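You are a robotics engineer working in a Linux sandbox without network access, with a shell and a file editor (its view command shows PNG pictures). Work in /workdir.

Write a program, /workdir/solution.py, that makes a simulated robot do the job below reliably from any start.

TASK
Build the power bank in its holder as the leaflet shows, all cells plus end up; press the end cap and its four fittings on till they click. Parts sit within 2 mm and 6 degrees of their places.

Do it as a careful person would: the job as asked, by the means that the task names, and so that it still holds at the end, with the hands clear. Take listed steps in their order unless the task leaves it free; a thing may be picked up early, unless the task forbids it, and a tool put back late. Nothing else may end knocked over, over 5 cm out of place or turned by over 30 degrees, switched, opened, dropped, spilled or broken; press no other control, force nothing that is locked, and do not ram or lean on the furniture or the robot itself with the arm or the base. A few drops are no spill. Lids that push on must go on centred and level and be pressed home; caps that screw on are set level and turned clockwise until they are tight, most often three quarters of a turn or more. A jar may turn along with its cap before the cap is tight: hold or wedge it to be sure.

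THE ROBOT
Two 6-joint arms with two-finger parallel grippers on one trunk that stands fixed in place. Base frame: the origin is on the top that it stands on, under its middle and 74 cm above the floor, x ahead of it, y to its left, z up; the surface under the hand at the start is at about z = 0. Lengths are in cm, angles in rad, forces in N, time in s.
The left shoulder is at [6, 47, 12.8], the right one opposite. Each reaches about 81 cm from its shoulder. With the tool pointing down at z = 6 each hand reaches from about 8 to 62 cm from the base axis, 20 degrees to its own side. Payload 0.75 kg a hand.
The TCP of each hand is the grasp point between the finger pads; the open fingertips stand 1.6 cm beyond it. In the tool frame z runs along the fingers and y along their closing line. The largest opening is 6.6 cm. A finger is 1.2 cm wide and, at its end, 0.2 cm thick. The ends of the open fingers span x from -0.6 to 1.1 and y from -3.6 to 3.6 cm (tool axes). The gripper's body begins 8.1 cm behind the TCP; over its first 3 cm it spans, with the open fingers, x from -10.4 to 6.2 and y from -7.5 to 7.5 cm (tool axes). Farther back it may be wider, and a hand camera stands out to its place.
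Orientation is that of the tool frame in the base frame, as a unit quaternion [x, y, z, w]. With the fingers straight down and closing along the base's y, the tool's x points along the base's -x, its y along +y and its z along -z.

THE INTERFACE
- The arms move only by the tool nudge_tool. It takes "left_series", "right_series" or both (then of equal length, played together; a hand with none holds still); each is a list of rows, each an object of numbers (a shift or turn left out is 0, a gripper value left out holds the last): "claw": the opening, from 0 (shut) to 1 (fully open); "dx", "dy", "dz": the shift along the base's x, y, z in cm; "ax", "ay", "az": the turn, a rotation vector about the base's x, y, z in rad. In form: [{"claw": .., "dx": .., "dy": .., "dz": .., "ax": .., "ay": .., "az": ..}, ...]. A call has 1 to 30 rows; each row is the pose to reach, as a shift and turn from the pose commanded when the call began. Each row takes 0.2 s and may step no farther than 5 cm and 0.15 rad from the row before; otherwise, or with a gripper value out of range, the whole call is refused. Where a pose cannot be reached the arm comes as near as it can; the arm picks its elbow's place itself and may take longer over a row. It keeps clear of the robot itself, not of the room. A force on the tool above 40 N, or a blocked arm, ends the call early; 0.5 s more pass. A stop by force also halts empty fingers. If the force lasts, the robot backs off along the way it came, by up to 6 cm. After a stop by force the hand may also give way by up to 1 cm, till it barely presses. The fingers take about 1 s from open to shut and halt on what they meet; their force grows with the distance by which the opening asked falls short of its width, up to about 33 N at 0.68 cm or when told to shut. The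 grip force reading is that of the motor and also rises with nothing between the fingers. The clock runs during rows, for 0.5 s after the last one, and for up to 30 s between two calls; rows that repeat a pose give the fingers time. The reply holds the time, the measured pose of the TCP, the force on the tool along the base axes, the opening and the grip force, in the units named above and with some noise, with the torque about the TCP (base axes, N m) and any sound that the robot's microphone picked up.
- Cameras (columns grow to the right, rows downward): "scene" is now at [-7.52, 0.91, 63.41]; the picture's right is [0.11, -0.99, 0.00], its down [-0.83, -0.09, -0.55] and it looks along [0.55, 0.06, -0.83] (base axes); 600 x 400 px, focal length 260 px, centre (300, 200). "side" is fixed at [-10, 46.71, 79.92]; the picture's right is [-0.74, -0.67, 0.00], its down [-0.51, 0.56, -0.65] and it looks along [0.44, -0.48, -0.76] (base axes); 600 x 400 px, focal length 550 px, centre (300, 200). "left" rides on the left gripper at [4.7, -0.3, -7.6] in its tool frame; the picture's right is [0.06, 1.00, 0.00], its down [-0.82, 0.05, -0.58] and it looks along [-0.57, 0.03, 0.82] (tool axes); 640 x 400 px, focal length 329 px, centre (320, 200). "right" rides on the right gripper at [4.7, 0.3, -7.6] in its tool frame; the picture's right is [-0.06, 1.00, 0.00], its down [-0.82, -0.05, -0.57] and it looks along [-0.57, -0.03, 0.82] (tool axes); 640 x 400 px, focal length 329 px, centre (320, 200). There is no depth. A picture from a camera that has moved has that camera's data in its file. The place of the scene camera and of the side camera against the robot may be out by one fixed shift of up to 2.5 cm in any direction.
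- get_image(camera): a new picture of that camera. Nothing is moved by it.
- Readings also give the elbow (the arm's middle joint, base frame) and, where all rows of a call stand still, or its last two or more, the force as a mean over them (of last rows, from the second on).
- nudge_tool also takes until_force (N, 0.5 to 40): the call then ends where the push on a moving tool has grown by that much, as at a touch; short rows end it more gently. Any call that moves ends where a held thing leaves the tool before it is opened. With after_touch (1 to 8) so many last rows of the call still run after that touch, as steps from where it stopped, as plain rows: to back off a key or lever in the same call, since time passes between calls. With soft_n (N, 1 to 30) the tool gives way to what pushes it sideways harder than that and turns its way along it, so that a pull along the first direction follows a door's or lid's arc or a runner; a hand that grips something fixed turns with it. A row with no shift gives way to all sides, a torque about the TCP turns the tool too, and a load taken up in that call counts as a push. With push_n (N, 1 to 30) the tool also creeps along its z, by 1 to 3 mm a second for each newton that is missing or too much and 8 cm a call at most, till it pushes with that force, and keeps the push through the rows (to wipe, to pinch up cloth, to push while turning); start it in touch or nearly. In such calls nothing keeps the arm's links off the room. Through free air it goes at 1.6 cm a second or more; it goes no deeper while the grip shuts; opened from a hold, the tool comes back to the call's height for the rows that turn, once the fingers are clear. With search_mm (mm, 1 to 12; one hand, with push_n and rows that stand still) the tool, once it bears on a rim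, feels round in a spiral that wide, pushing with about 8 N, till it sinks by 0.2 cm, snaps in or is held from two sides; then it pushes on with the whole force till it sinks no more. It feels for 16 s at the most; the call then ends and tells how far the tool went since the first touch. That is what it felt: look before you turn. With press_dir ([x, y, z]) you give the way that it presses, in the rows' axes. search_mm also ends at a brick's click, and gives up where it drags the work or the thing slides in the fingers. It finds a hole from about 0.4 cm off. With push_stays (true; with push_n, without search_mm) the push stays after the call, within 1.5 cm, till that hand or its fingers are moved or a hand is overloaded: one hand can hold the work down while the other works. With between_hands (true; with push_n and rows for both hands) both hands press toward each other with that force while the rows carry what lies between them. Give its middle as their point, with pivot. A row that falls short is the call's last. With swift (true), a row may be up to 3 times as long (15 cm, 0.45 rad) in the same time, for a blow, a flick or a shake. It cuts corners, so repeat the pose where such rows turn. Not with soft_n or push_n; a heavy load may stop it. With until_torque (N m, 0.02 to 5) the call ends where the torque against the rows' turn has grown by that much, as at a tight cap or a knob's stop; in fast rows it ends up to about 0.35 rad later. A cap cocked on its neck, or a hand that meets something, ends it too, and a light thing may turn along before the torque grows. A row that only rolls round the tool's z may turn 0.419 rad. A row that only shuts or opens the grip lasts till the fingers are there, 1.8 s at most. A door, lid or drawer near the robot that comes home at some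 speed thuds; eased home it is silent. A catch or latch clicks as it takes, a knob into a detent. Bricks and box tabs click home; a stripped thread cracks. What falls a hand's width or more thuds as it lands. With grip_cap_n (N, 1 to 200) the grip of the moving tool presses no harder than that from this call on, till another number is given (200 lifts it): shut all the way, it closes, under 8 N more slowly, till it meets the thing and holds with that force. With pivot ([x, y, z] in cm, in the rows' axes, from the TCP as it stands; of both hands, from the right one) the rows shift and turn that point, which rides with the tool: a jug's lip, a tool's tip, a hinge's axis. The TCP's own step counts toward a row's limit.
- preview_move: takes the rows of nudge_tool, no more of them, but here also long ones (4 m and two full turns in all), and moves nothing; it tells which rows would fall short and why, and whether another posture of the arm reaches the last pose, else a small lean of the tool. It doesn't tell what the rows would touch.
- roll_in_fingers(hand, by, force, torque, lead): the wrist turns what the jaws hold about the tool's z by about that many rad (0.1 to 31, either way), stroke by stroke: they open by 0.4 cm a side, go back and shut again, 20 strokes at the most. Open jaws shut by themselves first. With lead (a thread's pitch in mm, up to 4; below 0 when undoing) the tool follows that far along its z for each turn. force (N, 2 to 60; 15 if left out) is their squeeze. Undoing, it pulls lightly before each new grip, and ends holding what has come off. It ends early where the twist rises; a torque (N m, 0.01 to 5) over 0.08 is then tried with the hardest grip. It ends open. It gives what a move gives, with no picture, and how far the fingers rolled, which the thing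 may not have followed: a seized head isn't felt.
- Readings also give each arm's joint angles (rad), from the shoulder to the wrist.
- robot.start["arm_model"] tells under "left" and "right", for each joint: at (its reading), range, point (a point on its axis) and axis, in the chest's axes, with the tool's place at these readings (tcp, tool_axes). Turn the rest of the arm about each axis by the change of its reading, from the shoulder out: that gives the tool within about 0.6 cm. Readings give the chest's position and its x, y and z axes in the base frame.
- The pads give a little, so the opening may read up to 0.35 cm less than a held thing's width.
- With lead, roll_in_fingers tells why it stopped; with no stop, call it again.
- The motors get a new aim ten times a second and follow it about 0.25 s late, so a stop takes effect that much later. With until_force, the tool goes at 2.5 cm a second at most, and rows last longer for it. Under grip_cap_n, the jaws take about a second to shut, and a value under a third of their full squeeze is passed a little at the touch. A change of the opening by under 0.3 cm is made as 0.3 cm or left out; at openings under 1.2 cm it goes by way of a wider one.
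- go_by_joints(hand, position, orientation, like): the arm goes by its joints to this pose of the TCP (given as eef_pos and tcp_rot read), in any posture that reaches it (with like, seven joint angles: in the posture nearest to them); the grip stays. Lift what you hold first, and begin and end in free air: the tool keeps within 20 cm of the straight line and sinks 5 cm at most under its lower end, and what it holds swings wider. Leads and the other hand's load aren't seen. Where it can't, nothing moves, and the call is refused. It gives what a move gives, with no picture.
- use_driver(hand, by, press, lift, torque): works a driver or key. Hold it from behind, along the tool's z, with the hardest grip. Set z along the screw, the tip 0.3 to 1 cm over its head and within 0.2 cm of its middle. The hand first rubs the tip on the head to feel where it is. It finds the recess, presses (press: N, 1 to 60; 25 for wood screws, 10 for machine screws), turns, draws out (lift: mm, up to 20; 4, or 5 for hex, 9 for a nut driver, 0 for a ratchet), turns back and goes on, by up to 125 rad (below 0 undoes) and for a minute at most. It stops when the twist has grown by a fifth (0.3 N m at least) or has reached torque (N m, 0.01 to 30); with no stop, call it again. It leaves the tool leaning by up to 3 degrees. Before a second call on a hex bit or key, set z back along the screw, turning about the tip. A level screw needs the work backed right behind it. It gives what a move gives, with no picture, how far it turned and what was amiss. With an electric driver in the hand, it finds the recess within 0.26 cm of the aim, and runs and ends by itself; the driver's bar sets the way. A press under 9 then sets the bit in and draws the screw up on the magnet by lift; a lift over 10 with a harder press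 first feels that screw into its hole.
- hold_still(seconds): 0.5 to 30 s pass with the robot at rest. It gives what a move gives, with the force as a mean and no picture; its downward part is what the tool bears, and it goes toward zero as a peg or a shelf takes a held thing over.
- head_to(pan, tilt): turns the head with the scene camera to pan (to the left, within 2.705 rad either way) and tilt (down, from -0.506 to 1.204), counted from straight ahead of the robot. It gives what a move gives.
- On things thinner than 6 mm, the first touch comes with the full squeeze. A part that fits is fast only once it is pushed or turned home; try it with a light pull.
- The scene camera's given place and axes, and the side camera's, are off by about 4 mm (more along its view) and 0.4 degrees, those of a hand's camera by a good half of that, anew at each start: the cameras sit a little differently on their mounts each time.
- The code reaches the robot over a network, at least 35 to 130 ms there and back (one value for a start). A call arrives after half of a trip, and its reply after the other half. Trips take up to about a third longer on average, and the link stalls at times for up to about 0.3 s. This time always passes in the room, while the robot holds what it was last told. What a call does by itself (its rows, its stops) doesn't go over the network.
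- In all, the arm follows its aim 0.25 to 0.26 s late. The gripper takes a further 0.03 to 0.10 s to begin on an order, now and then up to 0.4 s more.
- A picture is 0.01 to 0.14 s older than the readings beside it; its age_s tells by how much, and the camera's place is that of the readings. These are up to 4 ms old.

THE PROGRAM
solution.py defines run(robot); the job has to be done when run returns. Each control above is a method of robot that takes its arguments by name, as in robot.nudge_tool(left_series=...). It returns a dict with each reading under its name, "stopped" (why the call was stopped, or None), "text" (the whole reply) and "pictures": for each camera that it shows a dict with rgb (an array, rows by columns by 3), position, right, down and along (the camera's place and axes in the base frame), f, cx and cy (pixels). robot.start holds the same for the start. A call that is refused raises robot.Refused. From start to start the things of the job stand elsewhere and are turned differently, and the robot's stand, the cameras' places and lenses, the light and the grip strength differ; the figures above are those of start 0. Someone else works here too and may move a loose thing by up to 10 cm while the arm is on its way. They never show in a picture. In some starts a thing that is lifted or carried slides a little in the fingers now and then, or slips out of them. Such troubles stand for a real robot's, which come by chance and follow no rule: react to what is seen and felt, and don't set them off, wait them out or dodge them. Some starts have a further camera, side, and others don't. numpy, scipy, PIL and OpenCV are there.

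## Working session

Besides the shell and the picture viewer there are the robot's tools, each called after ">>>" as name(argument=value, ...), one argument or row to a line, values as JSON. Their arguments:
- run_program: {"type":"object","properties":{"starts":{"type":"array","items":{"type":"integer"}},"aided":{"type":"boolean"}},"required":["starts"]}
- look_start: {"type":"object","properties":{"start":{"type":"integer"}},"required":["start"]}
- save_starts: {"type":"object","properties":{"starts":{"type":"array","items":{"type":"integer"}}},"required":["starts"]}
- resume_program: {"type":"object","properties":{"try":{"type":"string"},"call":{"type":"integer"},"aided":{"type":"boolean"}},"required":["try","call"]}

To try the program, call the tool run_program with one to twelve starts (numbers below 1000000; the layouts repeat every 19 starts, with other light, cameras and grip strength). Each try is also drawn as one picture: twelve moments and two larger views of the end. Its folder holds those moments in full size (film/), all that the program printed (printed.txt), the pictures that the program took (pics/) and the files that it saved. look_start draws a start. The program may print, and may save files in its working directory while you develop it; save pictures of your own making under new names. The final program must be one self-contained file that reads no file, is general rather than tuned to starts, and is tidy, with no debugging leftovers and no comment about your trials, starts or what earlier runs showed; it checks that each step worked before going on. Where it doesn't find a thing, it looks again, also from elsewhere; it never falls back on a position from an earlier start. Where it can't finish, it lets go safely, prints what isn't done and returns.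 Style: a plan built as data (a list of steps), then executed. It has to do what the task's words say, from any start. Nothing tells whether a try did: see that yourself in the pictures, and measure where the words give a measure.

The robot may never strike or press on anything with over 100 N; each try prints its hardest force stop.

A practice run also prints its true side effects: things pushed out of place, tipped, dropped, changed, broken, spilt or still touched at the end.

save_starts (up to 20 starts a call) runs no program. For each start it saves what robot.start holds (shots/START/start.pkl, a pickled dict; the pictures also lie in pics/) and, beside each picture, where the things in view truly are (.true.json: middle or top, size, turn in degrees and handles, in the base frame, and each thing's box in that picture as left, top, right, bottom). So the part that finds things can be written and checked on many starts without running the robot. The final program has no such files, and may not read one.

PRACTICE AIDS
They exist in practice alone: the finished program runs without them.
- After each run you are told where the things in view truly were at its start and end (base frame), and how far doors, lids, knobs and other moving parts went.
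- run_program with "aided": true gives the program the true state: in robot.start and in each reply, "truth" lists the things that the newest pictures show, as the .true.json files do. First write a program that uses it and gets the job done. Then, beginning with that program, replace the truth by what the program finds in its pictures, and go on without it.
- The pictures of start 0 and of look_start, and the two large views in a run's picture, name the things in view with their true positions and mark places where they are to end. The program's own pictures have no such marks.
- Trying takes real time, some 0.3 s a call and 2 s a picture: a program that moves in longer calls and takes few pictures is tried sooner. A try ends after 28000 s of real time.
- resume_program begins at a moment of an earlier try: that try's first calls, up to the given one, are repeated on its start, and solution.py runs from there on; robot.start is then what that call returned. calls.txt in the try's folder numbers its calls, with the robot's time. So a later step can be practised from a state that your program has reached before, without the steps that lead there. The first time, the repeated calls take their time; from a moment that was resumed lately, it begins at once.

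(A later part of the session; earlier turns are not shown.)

```bash
cd /workdir; cat src/10_geom.py src/20_solid.py src/30_parts.py
```

```text
"""Builds the power bank in its holder.

PLAN, at the end of this file, lists the steps in the leaflet's order.  The parts are found by their colour and then
measured by fitting their shapes to the edges in the pictures.  Both arms are first calibrated on the holder.  Each
part is then picked up, measured in the fingers against its place, lowered until it rests, pressed if it has to
click, and inspected before the next step begins.
"""

from collections import Counter
from contextlib import contextmanager, suppress
from dataclasses import dataclass
from functools import cached_property, partial
from itertools import islice, product, takewhile

import cv2
import numpy as np
from scipy.linalg import block_diag
from scipy.ndimage import gaussian_filter1d
from scipy.optimize import least_squares
from scipy.spatial.transform import Rotation

# ---------------------------------------------------------------- geometry
# Lengths are in cm.  A pose is a 4 x 4 matrix.

EX, EY, EZ = np.eye(3)
DEG = np.pi / 180


def unit(v):
    v = np.asarray(v, float)
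    return v / np.maximum(np.linalg.norm(v, axis=-1, keepdims=True), 1e-12)


def wrap(angle, period=2 * np.pi):
    return (angle + period / 2) % period - period / 2


def pose(t=(0, 0, 0), rot=None):
    T = np.eye(4)
    T[:3, 3] = t
    if rot is not None:
        T[:3, :3] = rot
    return T


def shift(x=0.0, y=0.0, z=0.0):
    return pose((x, y, z))


def turn(vector):
    return cv2.Rodrigues(np.asarray(vector, float))[0]


def turn_vector(rot):
    axis = np.array([rot[2, 1] - rot[1, 2], rot[0, 2] - rot[2, 0], rot[1, 0] - rot[0, 1]]) / 2
    sine, cosine = np.linalg.norm(axis), (np.trace(rot) - 1) / 2
    if cosine < -0.9:
        return Rotation.from_matrix(rot).as_rotvec()
    return axis * (np.arctan2(sine, cosine) / max(sine, 1e-12))


def spin(axis, angle):
    return pose(rot=turn(np.asarray(axis) * angle))


def flat(x, y, z, yaw=0.0):
    return shift(x, y, z) @ spin(EZ, yaw)


def inv(T):
    return pose(-T[:3, :3].T @ T[:3, 3], T[:3, :3].T)


def apply(T, points):
    return np.asarray(points, float) @ T[:3, :3].T + T[:3, 3]


def step6(v):
    """The pose of a shift and a rotation vector."""
    return pose(v[:3], turn(v[3:]))


def log6(T):
    return np.r_[T[:3, 3], turn_vector(T[:3, :3])]


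def tidy(T):
    return step6(log6(T))


def gap6(A, B):
    """Shift and rotation vector, in base axes, that take pose A to pose B."""
    return np.r_[B[:3, 3] - A[:3, 3], turn_vector(B[:3, :3] @ A[:3, :3].T)]


def moved(T, v):
    """Pose T after a shift and a turn about its own origin, both in base axes."""
    return pose(T[:3, 3] + v[:3], turn(v[3:]) @ T[:3, :3])


def raised(T, height):
    return shift(z=height) @ T


def tool_pose(point, heading, lean=0.0):
    """The tool with its camera looking toward `heading`, and its fingers leaning that way by `lean`."""
    return pose(point) @ spin(EZ, heading) @ spin(EY, np.pi - lean)


def yaw_of(T):
    return np.arctan2(T[1, 0], T[0, 0])


def tilt_of(T):
    return np.arccos(np.clip(T[2, 2], -1, 1))


# ---------------------------------------------------------------- shapes

COLOUR = dict(
    wood=(.70, .57, .40), teal=(.12, .58, .63), steel=(.27, .27, .29), base=(.20, .20, .21),
    bore=(.03, .03, .03), brass=(.72, .57, .25), white=(.85, .85, .85), grey=(.45, .45, .45),
    purple=(.45, .30, .68), orange=(.85, .47, .17), green=(.13, .38, .22), blue=(.12, .28, .60),
    red=(.75, .15, .13), yellow=(.85, .75, .27), black=(.10, .10, .10), brown=(.45, .30, .20),
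    tin=(.55, .55, .55), gold=(.62, .52, .25), navy=(.06, .12, .30))


def paint(name, light=1.0):
    """Red, green and blue of a colour in that light, and its number."""
    return (*(light * c for c in COLOUR[name]), list(COLOUR).index(name))


def disc(r, x=0.0, y=0.0, n=24):
    a = np.arange(n) * 2 * np.pi / n
    return np.c_[np.cos(a), np.sin(a)] * r / np.cos(np.pi / n) ** (2 / 3) + (x, y)


def rect(w, h, x=0.0, y=0.0, r=0.0):
    quarters = []
    for k, (sx, sy) in enumerate(((1, 1), (-1, 1), (-1, -1), (1, -1))):
        a = (k + np.linspace(0, 1, 5 if r else 1)) * np.pi / 2
        quarters.append(np.c_[np.cos(a), np.sin(a)] * r + (sx * (w / 2 - r) + x, sy * (h / 2 - r) + y))
    return np.vstack(quarters)


class Slab:
    """An outline with holes, drawn out from z0 to z1.  `edges` tells which of its edges are fitted:
    t(op), b(ottom), v(ertical), h(ole tops), f(eet of holes).  A rounded slab shows only its outline."""

    def __init__(self, outline, z0, z1, colour, holes=(), side=None, wall=None, edges='tbvhf', rounded=False):
        rings = [np.asarray(outline, float)] + [h[::-1] for h in holes]
        self.a = np.vstack(rings)
        self.e = np.vstack([np.roll(r, -1, 0) - r for r in rings])
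        self.before = np.vstack([r - np.roll(r, 1, 0) for r in rings])
        self.in_hole = np.arange(len(self.a)) >= len(rings[0])
        self.z0, self.z1, self.edges = z0, z1, edges
        self.lo, self.hi = np.r_[self.a.min(0), z0], np.r_[self.a.max(0), z1]
        light = (0.85, 0.85, 0.85) if rounded else (1.0, 0.6, 0.48)
        self.paint = np.array([paint(c or colour, lit) for c, lit in zip((colour, side, wall), light)])

    def cast(self, o, d):
        """For rays from o along d: the indices of those that hit, their range and their colour."""
        with np.errstate(divide='ignore', invalid='ignore'):
            t0, t1 = (self.lo - o) / d, (self.hi - o) / d
            leave = np.maximum(t0, t1).min(1)
            rays = np.flatnonzero((np.minimum(t0, t1).max(1) <= leave) & (leave > 0))
            if not len(rays):
                return rays, rays, np.zeros((0, 4))
            d = d[rays]
            w = self.a - o[:2]
            det = d[:, :1] * self.e[:, 1] - d[:, 1:2] * self.e[:, 0]
            t = (w[:, 0] * self.e[:, 1] - w[:, 1] * self.e[:, 0]) / det
            s = (w[:, 0] * d[:, 1:2] - w[:, 1] * d[:, :1]) / det
            crosses = (s >= 0) & (s < 1)
            z = o[2] + t * d[:, 2:]
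            walls = np.where(crosses & (t > 0) & (z >= self.z0) & (z <= self.z1), t, np.inf)
            nearest = walls.argmin(1)
            reach, face = walls.min(1), 1 + self.in_hole[nearest]
            lid = ((self.z1 if o[2] > self.z1 else self.z0) - o[2]) / d[:, 2]
            on_lid = ((crosses & (t > lid[:, None])).sum(1) % 2 == 1) & (lid > 0) & (lid < reach)
        reach, face = np.where(on_lid, lid, reach), np.where(on_lid, 0, face)
        hit = np.isfinite(reach)
        return rays[hit], reach[hit], self.paint[face[hit]]

    def samples(self, eye, pitch):
        """Points along the edges that may show from the eye, with their directions."""
        length = np.linalg.norm(self.e, axis=1)
        along = np.arange(pitch / 2, length.sum(), pitch)
        k = np.searchsorted(np.cumsum(length), along)
        part = (along - np.cumsum(length)[k]) / length[k] + 1
        xy, way = self.a[k] + self.e[k] * part[:, None], np.c_[unit(self.e[k]), np.zeros(len(k))]
        points, ways = [np.zeros((0, 3))], [np.zeros((0, 3))]
        for key, z, hole in (('t', self.z1, False), ('b', self.z0, False),
                             ('h', self.z1, True), ('f', self.z0, True)):
            if key in self.edges:
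                pick = self.in_hole[k] == hole
                points.append(np.c_[xy[pick], np.full(pick.sum(), z)])
                ways.append(way[pick])
        if 'v' in self.edges:
            to_eye = eye[:2] - self.a
            faces = [e[:, 1] * to_eye[:, 0] - e[:, 0] * to_eye[:, 1] > 0 for e in (self.e, self.before)]
            z = np.arange(self.z0 + min(pitch, self.z1 - self.z0) / 2, self.z1, pitch)
            for corner in self.a[(faces[0] != faces[1]) & ~self.in_hole]:
                points.append(np.c_[np.tile(corner, (len(z), 1)), z])
                ways.append(np.tile(EZ, (len(z), 1)))
        return np.vstack(points), np.vstack(ways)


class Body:
    """A shape at a pose."""

    def __init__(self, slabs, T):
        self.slabs, self.T = slabs, T

    @property
    def pos(self):
        return self.T[:3, 3]

    def cast(self, origin, dirs, reach, colour):
        """Updates range and colour of those rays that meet this body first."""
        o, d = apply(inv(self.T), origin), dirs @ self.T[:3, :3]
        for slab in self.slabs:
            rays, t, paint = slab.cast(o, d)
            first = t < reach[rays]
            reach[rays[first]], colour[rays[first]] = t[first], paint[first]

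# ---------------------------------------------------------------- the parts (x is the long axis, z = 0 the foot)

CORNERS = ((1, 1), (1, -1), (-1, 1), (-1, -1))
BORES = (np.arange(6) - 2.5) * 2.058
PORTS, WINDOW, BUTTON, LENS = (-4.41, -2.0), 0.8, 3.3, 5.0


def decal(outline, z, colour, edges='t'):
    return Slab(outline, z - 0.01, z + 0.002, colour, edges=edges)


def corner_pieces(x, y, inner, thick, length, *rest, **more):
    """An L-shaped piece in each corner of the rectangle (+-x, +-y)."""
    ell = np.array([(x, inner), (x, y), (x - length, y), (x - length, y - thick[1]),
                    (x - thick[0], y - thick[1]), (x - thick[0], inner)])
    return [Slab((ell * (sx, sy))[::sx * sy], *rest, **more) for sx, sy in CORNERS]


def knob(colour, stem):
    return [Slab(disc(0.59), 0.51, 1.04, colour, rounded=True), Slab(disc(stem, n=12), 0, 0.51, colour, rounded=True)]


@dataclass(eq=False)
class Kind:
    """`colour` is what it is found by, `lies` the turns about x and y in which it may rest and `falls` further ones
    after a fall, `turns` in how many turns about z it looks the same (0: in all), `tip` how low the fingertips grip
    it and `leans` how the hand may lean."""
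    name: str
    size: tuple
    slabs: list
    colour: str = 'plain'
    lies: tuple = ((0, 0),)
    falls: tuple = ()
    turns: int = 2
    tip: float = 0.0
    leans: tuple = (0, 6, 12, -6)

    @cached_property
    def pieces(self):
        """The outer corners of each slab."""
        return [np.vstack([np.c_[s.a, np.full(len(s.a), z)][~s.in_hole] for z in (s.z0, s.z1)]) for s in self.slabs]

    @cached_property
    def corners(self):
        return np.vstack(self.pieces)

    @property
    def tumbles(self):
        return len(self.lies) > 2

    @property
    def lift(self):
        """How far above its place it is clear of the other parts."""
        return max(self.size[2] + 1.5, 4.0)

    def rests(self, fallen=False):
        return [self.resting(spin(EX, x * DEG) @ spin(EY, y * DEG)) for x, y in self.lies + self.falls * fallen]

    def resting(self, rot):
        """Its pose when it lies on the ground turned like this, with its middle over the origin."""
        return pose((*-apply(rot, (0, 0, self.size[2] / 2))[:2], -apply(rot, self.corners)[:, 2].min())) @ rot


UPSIDE_DOWN, ON_A_SIDE, ON_AN_END = ((180, 0),), ((90, 0), (-90, 0)), ((0, 90), (0, -90))
TUMBLES = (0, 0), (65, 0), (-65, 0), *ON_A_SIDE, *UPSIDE_DOWN
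MAT = Kind('mat', (68, 28, 0.3), [Slab(rect(68, 28, r=1.0), 0, 0.3, 'teal', edges='tb')], 'teal')
LEAFLET = Kind('leaflet', (42, 1, 29.7), [
    Slab(rect(42, 0.05), 0, 29.7, 'white', edges='bv', rounded=True)], lies=((-27, 0),))
WALL = Kind('wall', (200, 20, 100), [])
RACK = Kind('rack', (12.4, 9.2, 1.5), [
    Slab(rect(12.4, 9.2), 0, 1.5, 'white', [disc(1.0, *at) for at in product((-4.2, 0, 4.2), (-2.7, 2.7))],
         edges='tbv')])
HOLDER = Kind('holder', (17, 8, 0.8), [
    Slab(rect(17, 8, r=0.57), 0, 0.77, 'steel'),
    *corner_pieces(7.408, 2.293, 0.17, (0.72, 0.72), 2.119, 0.77, 2.0, 'brass')])
BASE = Kind('base', (14.8, 3.6, 2.39), [
    Slab(rect(13.1, 2.9, r=0.45), 0, 1.2, 'base', edges=''),
    Slab(rect(12.638, 2.417, r=0.3), 1.2, 2.39, 'base', [disc(0.939, x) for x in BORES], wall='bore', edges='h')])
CELL = Kind('cell', (1.82, 1.82, 6.5), [
    Slab(disc(0.91), 0.06, 6.44, 'purple', rounded=True), Slab(disc(0.665), 6.44, 6.5, 'white', edges='t'),
    Slab(disc(0.665), 0, 0.06, 'tin', edges='')],
    'purple', ((0, 0), (90, 0)), turns=0, tip=4.7, leans=(10, 18, 26, 0, -8))
SPACER = Kind('spacer', (12.63, 2.44, 1.36), [
    Slab(rect(12.63, 2.44, r=0.25), 0, 0.72, 'orange', [rect(12.0, 1.9)], edges='bv'),
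    Slab(rect(12.63, 2.44, r=0.25), 0.72, 0.82, 'orange', [disc(0.41, x) for x in BORES], edges='thf'),
    *corner_pieces(6.228, 1.181, 0.4, (0.3, 0.15), 0.9, 0.82, 1.36, 'orange', edges='t'),
    *[Slab(rect(1.5, 0.35, 5.1 * sx, 0.85 * sy), 0.82, 1.1, 'orange', edges='') for sx, sy in CORNERS]],
    'orange', falls=UPSIDE_DOWN, tip=0.2, leans=(6, 12, 0, 18, -6))
STRIP = Kind('contact strip', (11.22, 1.11, 0.28), [
    Slab(rect(11.22, 1.11), 0, 0.23, 'brown'), Slab(rect(11.0, 0.8), 0.23, 0.29, 'tin', edges=''),
    *[decal(disc(0.19, x, n=12), 0.29, 'gold') for x in BORES]],
    'brown', falls=UPSIDE_DOWN, turns=1, tip=-0.06)
BOARD = Kind('board', (11.83, 2.02, 0.8), [
    Slab(rect(11.83, 2.02, r=0.12), 0, 0.16, 'green', edges='tb'),
    *[Slab(rect(1.45, 0.725, x), 0.16, 0.805, 'tin', side='green', edges='t') for x in (-4.425, -2.013)],
    Slab(rect(2.257, 1.464, WINDOW), 0.16, 0.395, 'black', [rect(2.1, 1.3, WINDOW)]),
    Slab(rect(0.615, 0.615, 3.313), 0.16, 0.495, 'tin', side='green', edges='t'),
    Slab(disc(0.205, 5.05, n=12), 0.16, 0.745, 'white')], 'green', falls=UPSIDE_DOWN, turns=1, tip=-0.15)
GAUGE = Kind('gauge', (2.02, 1.22, 0.6), [
    Slab(rect(2.02, 1.22), 0, 0.6, 'white'), decal(rect(1.805, 0.995), 0.6, 'base')],
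    falls=ON_A_SIDE + UPSIDE_DOWN, turns=1, tip=0.36)
SLEEVE = Kind('sleeve', (13.16, 2.89, 7.1), [
    Slab(rect(13.16, 2.89, r=0.47), 0, 7.1, 'blue', [rect(12.815, 2.545, r=0.3)], wall='navy', edges='tbvh')],
    'blue', tip=5.0, leans=(10, 18, 26, 0))
CAP = Kind('end cap', (13.16, 2.93, 1.0), [
    Slab(rect(13.16, 2.93, r=0.52), 0.155, 1.0, 'white', edges='tbv'),
    Slab(rect(12.6, 2.4), 0, 0.155, 'grey', edges=''),
    *[decal(rect(1.27, 0.565, x), 1.0, 'base') for x in PORTS], decal(rect(2.18, 1.275, 0.81), 1.0, 'black'),
    decal(disc(0.347, BUTTON, n=16), 1.0, 'base'), decal(disc(0.395, LENS, n=16), 1.0, 'base')],
    falls=UPSIDE_DOWN, turns=1, tip=0.3, leans=(6, 12, 0, 18))
RED = Kind('red button', (1.2, 1.2, 1.15), knob('red', 0.3), 'red', TUMBLES, turns=0, tip=0.69)
YELLOW = Kind('yellow lens', (1.2, 1.2, 1.15), knob('yellow', 0.35), 'yellow', TUMBLES, turns=0, tip=0.69)
COVER = Kind('port cover', (1.68, 0.99, 1.05), [
    Slab(rect(1.68, 0.98, r=0.12), 0.56, 1.01, 'black', rounded=True),
    Slab(rect(1.18, 0.5), 0, 0.56, 'black', rounded=True)],
    'dark', (*TUMBLES, (0, 66), (0, -66), *ON_AN_END), tip=0.69)


class Thing(Body):
    """One part of a kind, where it was last seen."""

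    def __init__(self, kind, T):
        super().__init__(kind.slabs, T)
        self.kind, self.built = kind, False

    @property
    def middle(self):
        return apply(self.T, (0, 0, self.kind.size[2] / 2))

    def outline(self):
        """Points all over its box."""
        x, y, z = (np.linspace(-s / 2, s / 2, int(s / 1.5) + 2) for s in self.kind.size)
        grid = np.stack(np.meshgrid(x, y, z + self.kind.size[2] / 2), -1).reshape(-1, 3)
        return grid if self.kind.turns else grid * (0.8, 0.8, 1)

    def levelled(self):
        """Its pose at rest over the origin, on that face or flank which is now nearest to lying down."""
        rot = self.T[:3, :3]
        up = EZ - rot[:, 2] * rot[2, 2]
        if self.kind.turns or abs(rot[2, 2]) > 0.7:
            axis = np.abs(rot[2]).argmax()
            up = rot[:, axis] * np.sign(rot[2, axis])
        return self.kind.resting(spin(unit(np.cross(up, EZ)), np.arccos(min(unit(up)[2], 1))) @ pose(rot=rot))

    def inset(self, other):
        """How far the middle of the other thing lies inside its footprint."""
        return (np.array(self.kind.size) / 2 - np.abs(apply(inv(self.T), other.middle)))[:2].min()

    def distance(self, points):
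        """How far the points lie outside its box or cylinder; less than none inside."""
        half = np.array(self.kind.size) / 2
        p = np.abs(apply(inv(self.T), points) - (0, 0, half[2]))
        if self.kind.turns:
            out = p - half
        else:
            out = np.c_[np.hypot(p[:, 0], p[:, 1]) - half[0], p[:, 2] - half[2]]
        return np.linalg.norm(np.maximum(out, 0), axis=1) + np.minimum(out.max(1), 0)
```

```bash
cd /workdir; cat src/45_hand.py src/50_arm.py src/55_space.py
```

```text
class Fingers:
    """The outline of both fingers in their own camera's picture.  `mount` is the camera's pose in the tool frame."""

    RIM = np.array([(1.82, 2.59, -3.5), (0.94, 0.0, 1.46), (-0.11, 0.0, 1.46), (-1.88, 0.49, -3.5)])
    ROOT = np.array([(-1.88, 9.0, -3.5), (1.0, 9.0, -3.5)])
    KNUCKLE = np.array([(2.35, 1.0, -4.0), (2.35, 9.0, -4.0), (0.0, 9.0, -5.0), (0.0, 1.0, -5.0)])

    def __init__(self, view, mount, width):
        self.view, self.width = view, width
        self.mask = np.zeros(view.rgb.shape[:2], np.uint8)
        for side in (-1, 1):
            for outline in (np.vstack([self.RIM, self.ROOT]), self.KNUCKLE):
                cv2.fillPoly(self.mask, [np.round(self.pixels(outline, side, mount) * 16).astype(np.int32)], 1, shift=4)
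        self.near = cv2.dilate(self.mask, np.ones((9, 9), np.uint8))

    def pixels(self, points, side, mount):
        p = apply(inv(mount), (points + (0, self.width / 2, 0)) * (1, side, 1))
        return p[:, :2] / p[:, 2:] * self.view.f + self.view.centre

    @staticmethod
    def at(mask, uv):
        return mask[np.clip(np.round(uv[:, 1]).astype(int), 0, mask.shape[0] - 1),
                    np.clip(np.round(uv[:, 0]).astype(int), 0, mask.shape[1] - 1)] > 0

    def cast(self, uv, reach, colour):
        hidden = self.at(self.mask, uv)
        reach[hidden], colour[hidden] = 1.0, paint('black')

    def rims(self, mount):
        """For the three edges at the end of each finger: where it starts, where it ends, and its outward normal."""
        for side in (-1, 1):
            uv = self.pixels(self.RIM, side, mount)
            for start, toward, part in ((1, 0, 0.4), (1, 2, 1.0), (2, 3, 0.6)):
                a, b = uv[start], uv[start] + (uv[toward] - uv[start]) * part
                normal = unit((b - a)[::-1] * (1, -1))
                yield a, b, normal * np.sign(normal @ (a - uv.mean(0)))

    def measure(self, mount, span):
        """Finds those edges in the picture."""
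        s, self.seen = np.arange(-span, span, 0.1), []
        for a, b, normal in self.rims(mount):
            points = a + np.linspace(0.2, 0.8, 5)[:, None] * (b - a)
            line = points[:, None] + normal * s[:, None]
            level = sum(self.view.sample(line + normal[::-1] * (k, -k)) for k in range(-2, 3)).mean(2) / 5
            slope = gaussian_filter1d(level, 7, axis=1, order=1) * 10
            self.seen.append((points + normal * s[slope.argmax(1), None])[slope.max(1) > 0.03])

    def misfit(self, mount):
        return np.concatenate([(seen - a) @ normal for (a, _, normal), seen in zip(self.rims(mount), self.seen)])
# ---------------------------------------------------------------- the arms

class Trouble(Exception):
    """A step went wrong.  `lost` is the thing, if any, whose place is no longer known."""

    def __init__(self, what, lost=None):
        super().__init__(what)
        self.lost = lost


class NoWay(Trouble):
    """The arm cannot get there."""


class Chain:
    """The kinematics of one arm, with the errors of its joint readings."""

    JOINTS = [0, 1, 3, 4, 5, 6]
    UNSURE = np.r_[[2.5 * DEG] * 6, [0.6 * DEG] * 4, [0.5] * 3, [0.4 * DEG] * 3]

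    def __init__(self, model, chest):
        self.at, self.range, points, axes = (np.array(model[key], float)[self.JOINTS]
                                             for key in ('at', 'range', 'point', 'axis'))
        self.points, self.axes = apply(chest, points), unit(axes) @ chest[:3, :3].T
        self.home = chest @ pose(model['tcp'], Rotation.from_matrix(np.array(model['tool_axes']).T).as_matrix())
        self.shoulder = self.points[1]
        self.errors = np.zeros(len(self.UNSURE))

    def nominal(self, q):
        """The tool's pose, its Jacobian and the places of the joints, if the readings were true."""
        R, t, axes, points = np.eye(3), np.zeros(3), [], []
        for axis, point, angle in zip(self.axes, self.points, q - self.at):
            axes.append(R @ axis)
            points.append(R @ point + t)
            R = R @ turn(axis * angle)
            t = points[-1] - R @ point
        T, axes, points = pose(t, R) @ self.home, np.array(axes), np.array(points)
        return T, np.vstack([np.cross(axes, T[:3, 3] - points).T, axes.T]), points

    def bent(self, q, errors=None):
        """The same with the errors: offsets of the joints, their sag under gravity and a shift of the whole arm."""
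        errors = self.errors if errors is None else errors
        T, J, _ = self.nominal(q)
        lever = (J[2] - 12 * np.cross(J[3:].T, T[:3, 2])[:, 2]) / 50
        T, J, points = self.nominal(q + errors[:6] + np.r_[0, errors[6:10], 0] * lever)
        return step6(errors[10:]) @ T, J, points

    def tool(self, q):
        return self.bent(q)[0]

    def solve(self, T, q, model=None):
        """The joints near q that bring the tool to T, or None."""
        for _ in range(20):
            now, J, _ = (model or self.bent)(q)
            dq = np.linalg.solve(J + 1e-9 * np.eye(6), gap6(now, T))
            size = np.abs(dq).max()
            q = q + dq * min(1.0, 0.5 / max(size, 1e-9))
            if size < 2e-5:
                return q
        return None

    def posture(self, T):
        """The joints for T with the elbow up and the wrist bent down, or None if a joint would be near its end."""
        wrist = T[:3, 3] - 20 * T[:3, 2] - self.shoulder
        if np.linalg.norm(wrist) > 59.0:
            return None
        q = self.at.copy()
        before = self.points[4] - self.shoulder
        q[0] = wrap(q[0] + (np.arctan2(wrist[1], wrist[0]) - np.arctan2(before[1], before[0])) * self.axes[0, 2])
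        q[1:5] = 0.4, 1.1, 0.0, 1.5
        now, J, _ = self.nominal(q)
        spun = now[:3, :3].T @ T[:3, :3]
        q[5] += np.arctan2(spun[1, 0] - spun[0, 1], spun[0, 0] + spun[1, 1]) * np.sign(J[3:, 5] @ now[:3, 2])
        q = self.solve(T, q)
        if q is None:
            return None
        q[5] = wrap(q[5])
        return q if self.usable(q, 0.08) else None

    def usable(self, q, margin):
        """Whether the posture is clear of the joints' ends and of awkward folds, with the elbow over the stand."""
        inside = (q > self.range[:, 0] + margin).all() and (q < self.range[:, 1] - margin).all()
        elbow = abs(self.shoulder[1]) + (8.0 - 30.6 * np.sin(q[1] + 0.2)) * np.sin(q[0]) + 3 * abs(np.cos(q[0]))
        bent = q[2] > 0.25 + 3.5 * margin and q[4] > 0.2 + margin and abs(q[3]) < 1.8 - margin
        return inside and bent and elbow < 58.5 - 6 * margin


class Arm:
    """Moves one arm.  Friction keeps each joint behind its aim, so the aim is set that far ahead (`slack`)."""

    BAND = np.array([2.2, 14.0, 6.0, 3.5, 7.0, 3.5]) * 1e-3
    GIVE = np.array([0, 5.0, 5.0, 0, 20.0, 0]) * 1e-5  # rad for each N cm

    def __init__(self, robot, side):
        self.robot, self.side = robot, side
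        start = robot.start
        chest = pose(start['chest position'], Rotation.from_matrix(np.array(start['chest axes']).T).as_matrix())
        self.chain = Chain(start['arm_model'][side], chest)
        self.slack = np.zeros(6)
        self.held = self.grip = self.settled = None
        self.clicked = False
        self.take(start)
        self.full = self.width
        self.mount = inv(self.read) @ View(start['pictures'][side]).T

    def take(self, reply):
        self.reply = reply
        self.read = pose(reply[self.side + '_eef_pos'], Rotation.from_quat(reply[self.side + '_tcp_rot']).as_matrix())
        q = np.array(reply[self.side + '_joint angles'])[Chain.JOINTS]
        exact = self.chain.solve(self.read, q, self.chain.nominal)
        self.q = q if exact is None else exact
        self.width, self.force = reply[self.side + '_width'], reply[self.side + '_force']
        if self.held:
            self.held.T = self.T @ self.grip

    @property
    def T(self):
        return self.chain.tool(self.q)

    def bearing(self, point):
        """The direction from the shoulder to the point."""
        return np.arctan2(*(point - self.chain.shoulder)[1::-1])

    def view(self):
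        view = View(self.robot.get_image(camera=self.side)['pictures'][self.side], self.T @ self.mount)
        view.hand = Fingers(view, self.mount, self.width)
        return view

    def send(self, rows, width=None):
        """Runs rows of shifts and turns; tells whether they ran to their end."""
        series = [dict(zip(('dx', 'dy', 'dz', 'ax', 'ay', 'az'), map(float, row))) for row in rows]
        if width is not None:
            series = [dict(row, claw=float(np.clip(width / self.full, 0, 1))) for row in series]
        try:
            self.take(self.robot.nudge_tool(**{self.side + '_series': series}))
        except self.robot.Refused as refusal:
            raise NoWay('the %s arm refuses: %s' % (self.side, refusal)) from None
        heard = str(self.reply.get('heard'))
        self.clicked = (self.clicked or 'snap' in heard or 'click' in heard) and 'pop' not in heard
        if self.reply['stopped']:
            self.slack = np.zeros(6)
        return not self.reply['stopped']

    def jaws(self, width):
        return self.send(np.zeros((2, 6)), width)

    def relax(self):
        """Takes the slack out of the aim, so that the arm does not creep on."""
        row, self.slack = -self.chain.nominal(self.q)[1] @ self.slack, np.zeros(6)
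        self.send([row])

    def press(self):
        """Leans straight down, 3 N harder each time, till it clicks; then eases off, but not so far as to pull."""
        J = self.chain.nominal(self.q)[1]
        lean, count = -3 * J[2] * self.GIVE, 0
        while count < 16 and not self.clicked and self.force[2] < 27 and np.linalg.norm(self.force) < 35:
            if not self.send([J @ lean]):
                return
            count += 1
        back = count / 2 if self.clicked else count
        if count and self.send(np.linspace(0, -back * J @ lean, 5)[1:]):
            self.slack = self.slack + (count - back) * lean

    def follow(self, path, width=None, rest=0):
        """Runs through a list of joint angles, and rests for some rows at its end."""
        path = list(path) + [path[-1]] * rest
        for first in range(0, len(path), 28):
            origin, before, rows = self.chain.tool(self.q + self.slack), path[first - 1] if first else self.q, []
            last = np.zeros(6)
            for q in path[first:first + 28]:
                self.slack = np.where(np.abs(q - before) > 3e-4, np.sign(q - before) * self.BAND, self.slack)
                step = gap6(origin, self.chain.tool(q + self.slack)) - last
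                last = last + step / max(1.0, np.linalg.norm(step[:3]) / 4.8, np.linalg.norm(step[3:]) / 0.14)
                rows.append(last)
                before = q
            if not self.send(rows, width):
                return False
        return True

    def error(self, T, point):
        """The shift of a point in the tool's frame, and the turn, that are missing to pose T."""
        return gap6(self.T @ pose(point), T @ pose(point))

    def creep(self, want):
        """A short shift and turn of the tool.  The arm ignores tiny turns, so a turn starts with a wiggle."""
        turning, roll = want[3:].any(), self.T[:3, 2]
        used, J = np.repeat([1, turning], 3), self.chain.nominal(self.q)[1]
        n = int(np.ceil(max(np.linalg.norm(want[:3]) / 0.5, np.linalg.norm(want[3:]) / 0.05, 0.5)))
        shares, wiggle = np.arange(1, n + 1)[:, None] / n, np.zeros((n + turning, 6))
        if turning:
            shares = np.vstack([shares[:1] / 2, shares])
            wiggle[:-1, 3:] = roll * 0.02
        step = want.copy()
        for _ in range(25):
            rows, slack = shares * step + wiggle, self.slack
            aims = np.linalg.solve(J, rows.T).T
            for change in np.diff(aims, axis=0, prepend=0):
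                slack = np.clip(slack + change, -self.BAND, self.BAND)
            step += (want - J @ (aims[-1] - slack + self.slack)) * used
        before = self.q
        if not self.send(rows):
            return False
        went = self.q - before
        self.slack = np.where((np.abs(went) > 4e-3) & (not turning), np.sign(went) * self.BAND, slack)
        return True

    def steer(self, T, point, turning=False, gain=1.0):
        """One short step down that brings a point in the tool's frame to where it is at pose T."""
        want = self.error(T, point) * np.r_[gain, gain, 1, [turning] * 3]
        want[2] = min(want[2], -0.05)
        want[:3] -= np.cross(want[3:], self.T[:3, :3] @ point)
        if not self.creep(want):
            raise Trouble('the hand met something')
        return self.error(T, point)

    def line(self, T, cm=1.0, q=None):
        """The joint angles along the straight way to T, as far as the arm reaches."""
        path = [self.q if q is None else q]
        start = self.chain.tool(path[0])
        gap = gap6(start, T)
        n = int(np.ceil(max(np.linalg.norm(gap[:3]) / cm, np.linalg.norm(gap[3:]) / 0.07, 0.5)))
        for k in range(1, n + 1):
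            q = self.chain.solve(moved(start, gap * k / n), path[-1])
            if q is None or not self.chain.usable(q, 0.02):
                break
            path.append(q)
        return path[1:] or path

    def arc(self, start, goal):
        """The joint angles between two postures, all joints in step, easing in and out."""
        speeds = np.array([self.chain.nominal(q)[1] @ (goal - start) for q in np.linspace(start, goal, 5)])
        n = max(np.linalg.norm(speeds[:, :3], axis=1).max() / 3.0, np.linalg.norm(speeds[:, 3:], axis=1).max() / 0.1)
        steps = np.r_[0.5, np.ones(int(n)), 0.5]
        return [start + (goal - start) * part for part in np.cumsum(steps) / steps.sum()]
# ---------------------------------------------------------------- keeping clear

def lattice(xs, ys, zs, radius):
    """Balls (x, y, z, radius) on a grid."""
    points = np.stack(np.meshgrid(xs, ys, zs), -1).reshape(-1, 3)
    return np.c_[points, np.full(len(points), radius)]


def finger_balls():
    balls = []
    for z in (1.4, 0.8, 0.1, -0.7, -1.6, -2.5, -3.5, -5.0, -6.5):
        part = min((1.46 - z) / 5, 1.2)
        xs, ys = np.linspace(-0.11 - 1.8 * part, 0.94 + 0.9 * part, 3), (0.5 * part + 0.1, 2.6 * part + 0.2)
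        balls.append(lattice(xs, ys, [z], 0.1 + 0.35 * part))
    return np.vstack(balls)


FINGER = finger_balls()
PALM = np.vstack([lattice((-2, 0, 2), np.linspace(-6.8, 6.8, 9), [-8.8], 1.4),
                  lattice((3.5, 5.3), (-1, 1), [-8.2], 1.6),
                  lattice((-9.6, -7, -4.5), (-1.5, 1.5), (-11.3, -13.5), 1.6),
                  lattice([0], [0], (-12, -15, -18, -21), 4.5)])
POLE = [Thing(Kind('foot of the pole', (10.6, 10.6, 7.6), [Slab(disc(4.7), 0, 5, 'grey')], turns=0), np.eye(4)),
        Thing(Kind('pole', (7.2, 7.2, 70), [], turns=0), spin(EY, -5 * DEG))]


def room(arm, q, width, obstacles, load=None, table=True):
    """How far the arm in posture q, with the points `load` in its tool frame, stays from table and obstacles."""
    T, _, joints = arm.chain.bent(q)
    finger = FINGER + (0, width / 2, 0, 0)
    balls = np.vstack([finger, finger * (1, -1, 1, 1), PALM] + ([] if load is None else [np.c_[load, load[:, 0] * 0]]))
    points = np.vstack([apply(T, balls[:, :3]), np.linspace(joints[2], joints[4], 7)])
    radii = np.r_[balls[:, 3], np.full(7, 4.0)]
    least = (points[:, 2] - radii).min() if table else 5.0
    for thing in obstacles:
        near = np.linalg.norm(points - thing.middle, axis=1) - radii < np.linalg.norm(thing.kind.size) / 2 + least
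        if near.any():
            least = min(least, (thing.distance(points[near]) - radii[near]).min())
    return least


def lifted(arm, q, height):
    """Posture q with the arm swung up, at the shoulder while that leans forward, till the tool is that high."""
    q = q.copy()
    while arm.chain.tool(q)[2, 3] < height and q[2] > 0.4:
        q[1 if q[1] > -0.1 else 2] -= 0.02
        q[4] += 0.02 * (q[4] < 2.05)
    return q


def detour(arm, goal, free):
    """A way to the posture `goal`, found by growing a tree from each end toward random postures; or None."""
    def grow(tree, target):
        branch = min(tree, key=lambda vias: np.linalg.norm((vias[-1] - target) * (3, 3, 2, 1, 1, 0.6)))
        steps = arm.arc(branch[-1], target)
        clear = list(takewhile(free, steps))
        tree.append(branch + clear[-1:])
        return tree[-1], len(clear) == len(steps)

    chance, trees = np.random.default_rng(0), [[[arm.q]], [[goal]]]
    for order in (1, -1) * 150:
        first, second = trees[::order]
        target = arm.q + (goal - arm.q) * chance.random() + chance.normal(size=6) * (0.3, 0.3, 0.4, 0.3, 0.4, 0.8)
        one = grow(first, target)[0]
        other, met = grow(second, one[-1])
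        if met:
            vias, path = (one + other[-2::-1])[::order], []
            while len(vias) > 1:
                far = next((k for k in range(len(vias) - 1, 1, -1) if all(map(free, arm.arc(vias[0], vias[k])))), 1)
                path, vias = path + arm.arc(vias[0], vias[far]) + [vias[far]], vias[far:]
            return path
    return None


def route(arm, goal, width, obstacles):
    """The lowest of some plain ways to the posture `goal` that keeps clear, else a detour, else None."""
    load = apply(arm.grip, arm.held.outline()) if arm.held else None
    ends = np.array([room(arm, q, width, obstacles, load) for q in (arm.q, goal)])
    tips = np.array([arm.chain.tool(q)[:3, 3] for q in (arm.q, goal)])

    def free(q, margin=0.9, plumb=True, climb=0.8):
        """Whether there is that margin, or nearly as much room as at an end close by, and the hand has climbed."""
        tip = arm.chain.tool(q)[:3, 3]
        away = np.linalg.norm((tips - tip) * (1, 1, not plumb), axis=1)
        return (arm.chain.usable(q, 0) and tip[2] > min(11, *(tips[:, 2] + climb * away - 0.5)) * (climb > 0)
                and room(arm, q, width, obstacles, load) >= min(margin, *(ends - 0.15 + 0.1 * margin * away)))

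    for margin, plumb in ((1.5, 0), (1.5, 3), (0.7, 0), (0.7, 3), (0.7, 7)):
        up, down = ([q] + (arm.line(raised(arm.chain.tool(q), plumb), q=q) if plumb else []) for q in (arm.q, goal))
        for height, drawn_in in ((0, 0), (11, 0), (14, 0), (18, 0), (23, 0), (18, 0.4), (25, 0.4), (25, -0.4)):
            vias = [lifted(arm, q, height) for q in (up[-1], down[-1])]
            if drawn_in:
                vias.insert(1, lifted(arm, sum(vias) / 2 + np.array([0, -0.7, 1, 0, -0.3, 0]) * drawn_in, height))
            path = list(up)
            for q in vias + down[-1:]:
                if np.abs(q - path[-1]).max() > 1e-6:
                    path += arm.arc(path[-1], q)
            path = path[1:] + down[-2::-1] or [goal]
            if all(free(q, margin, plumb, 0) for q in path):
                return path
    return detour(arm, goal, free)
```

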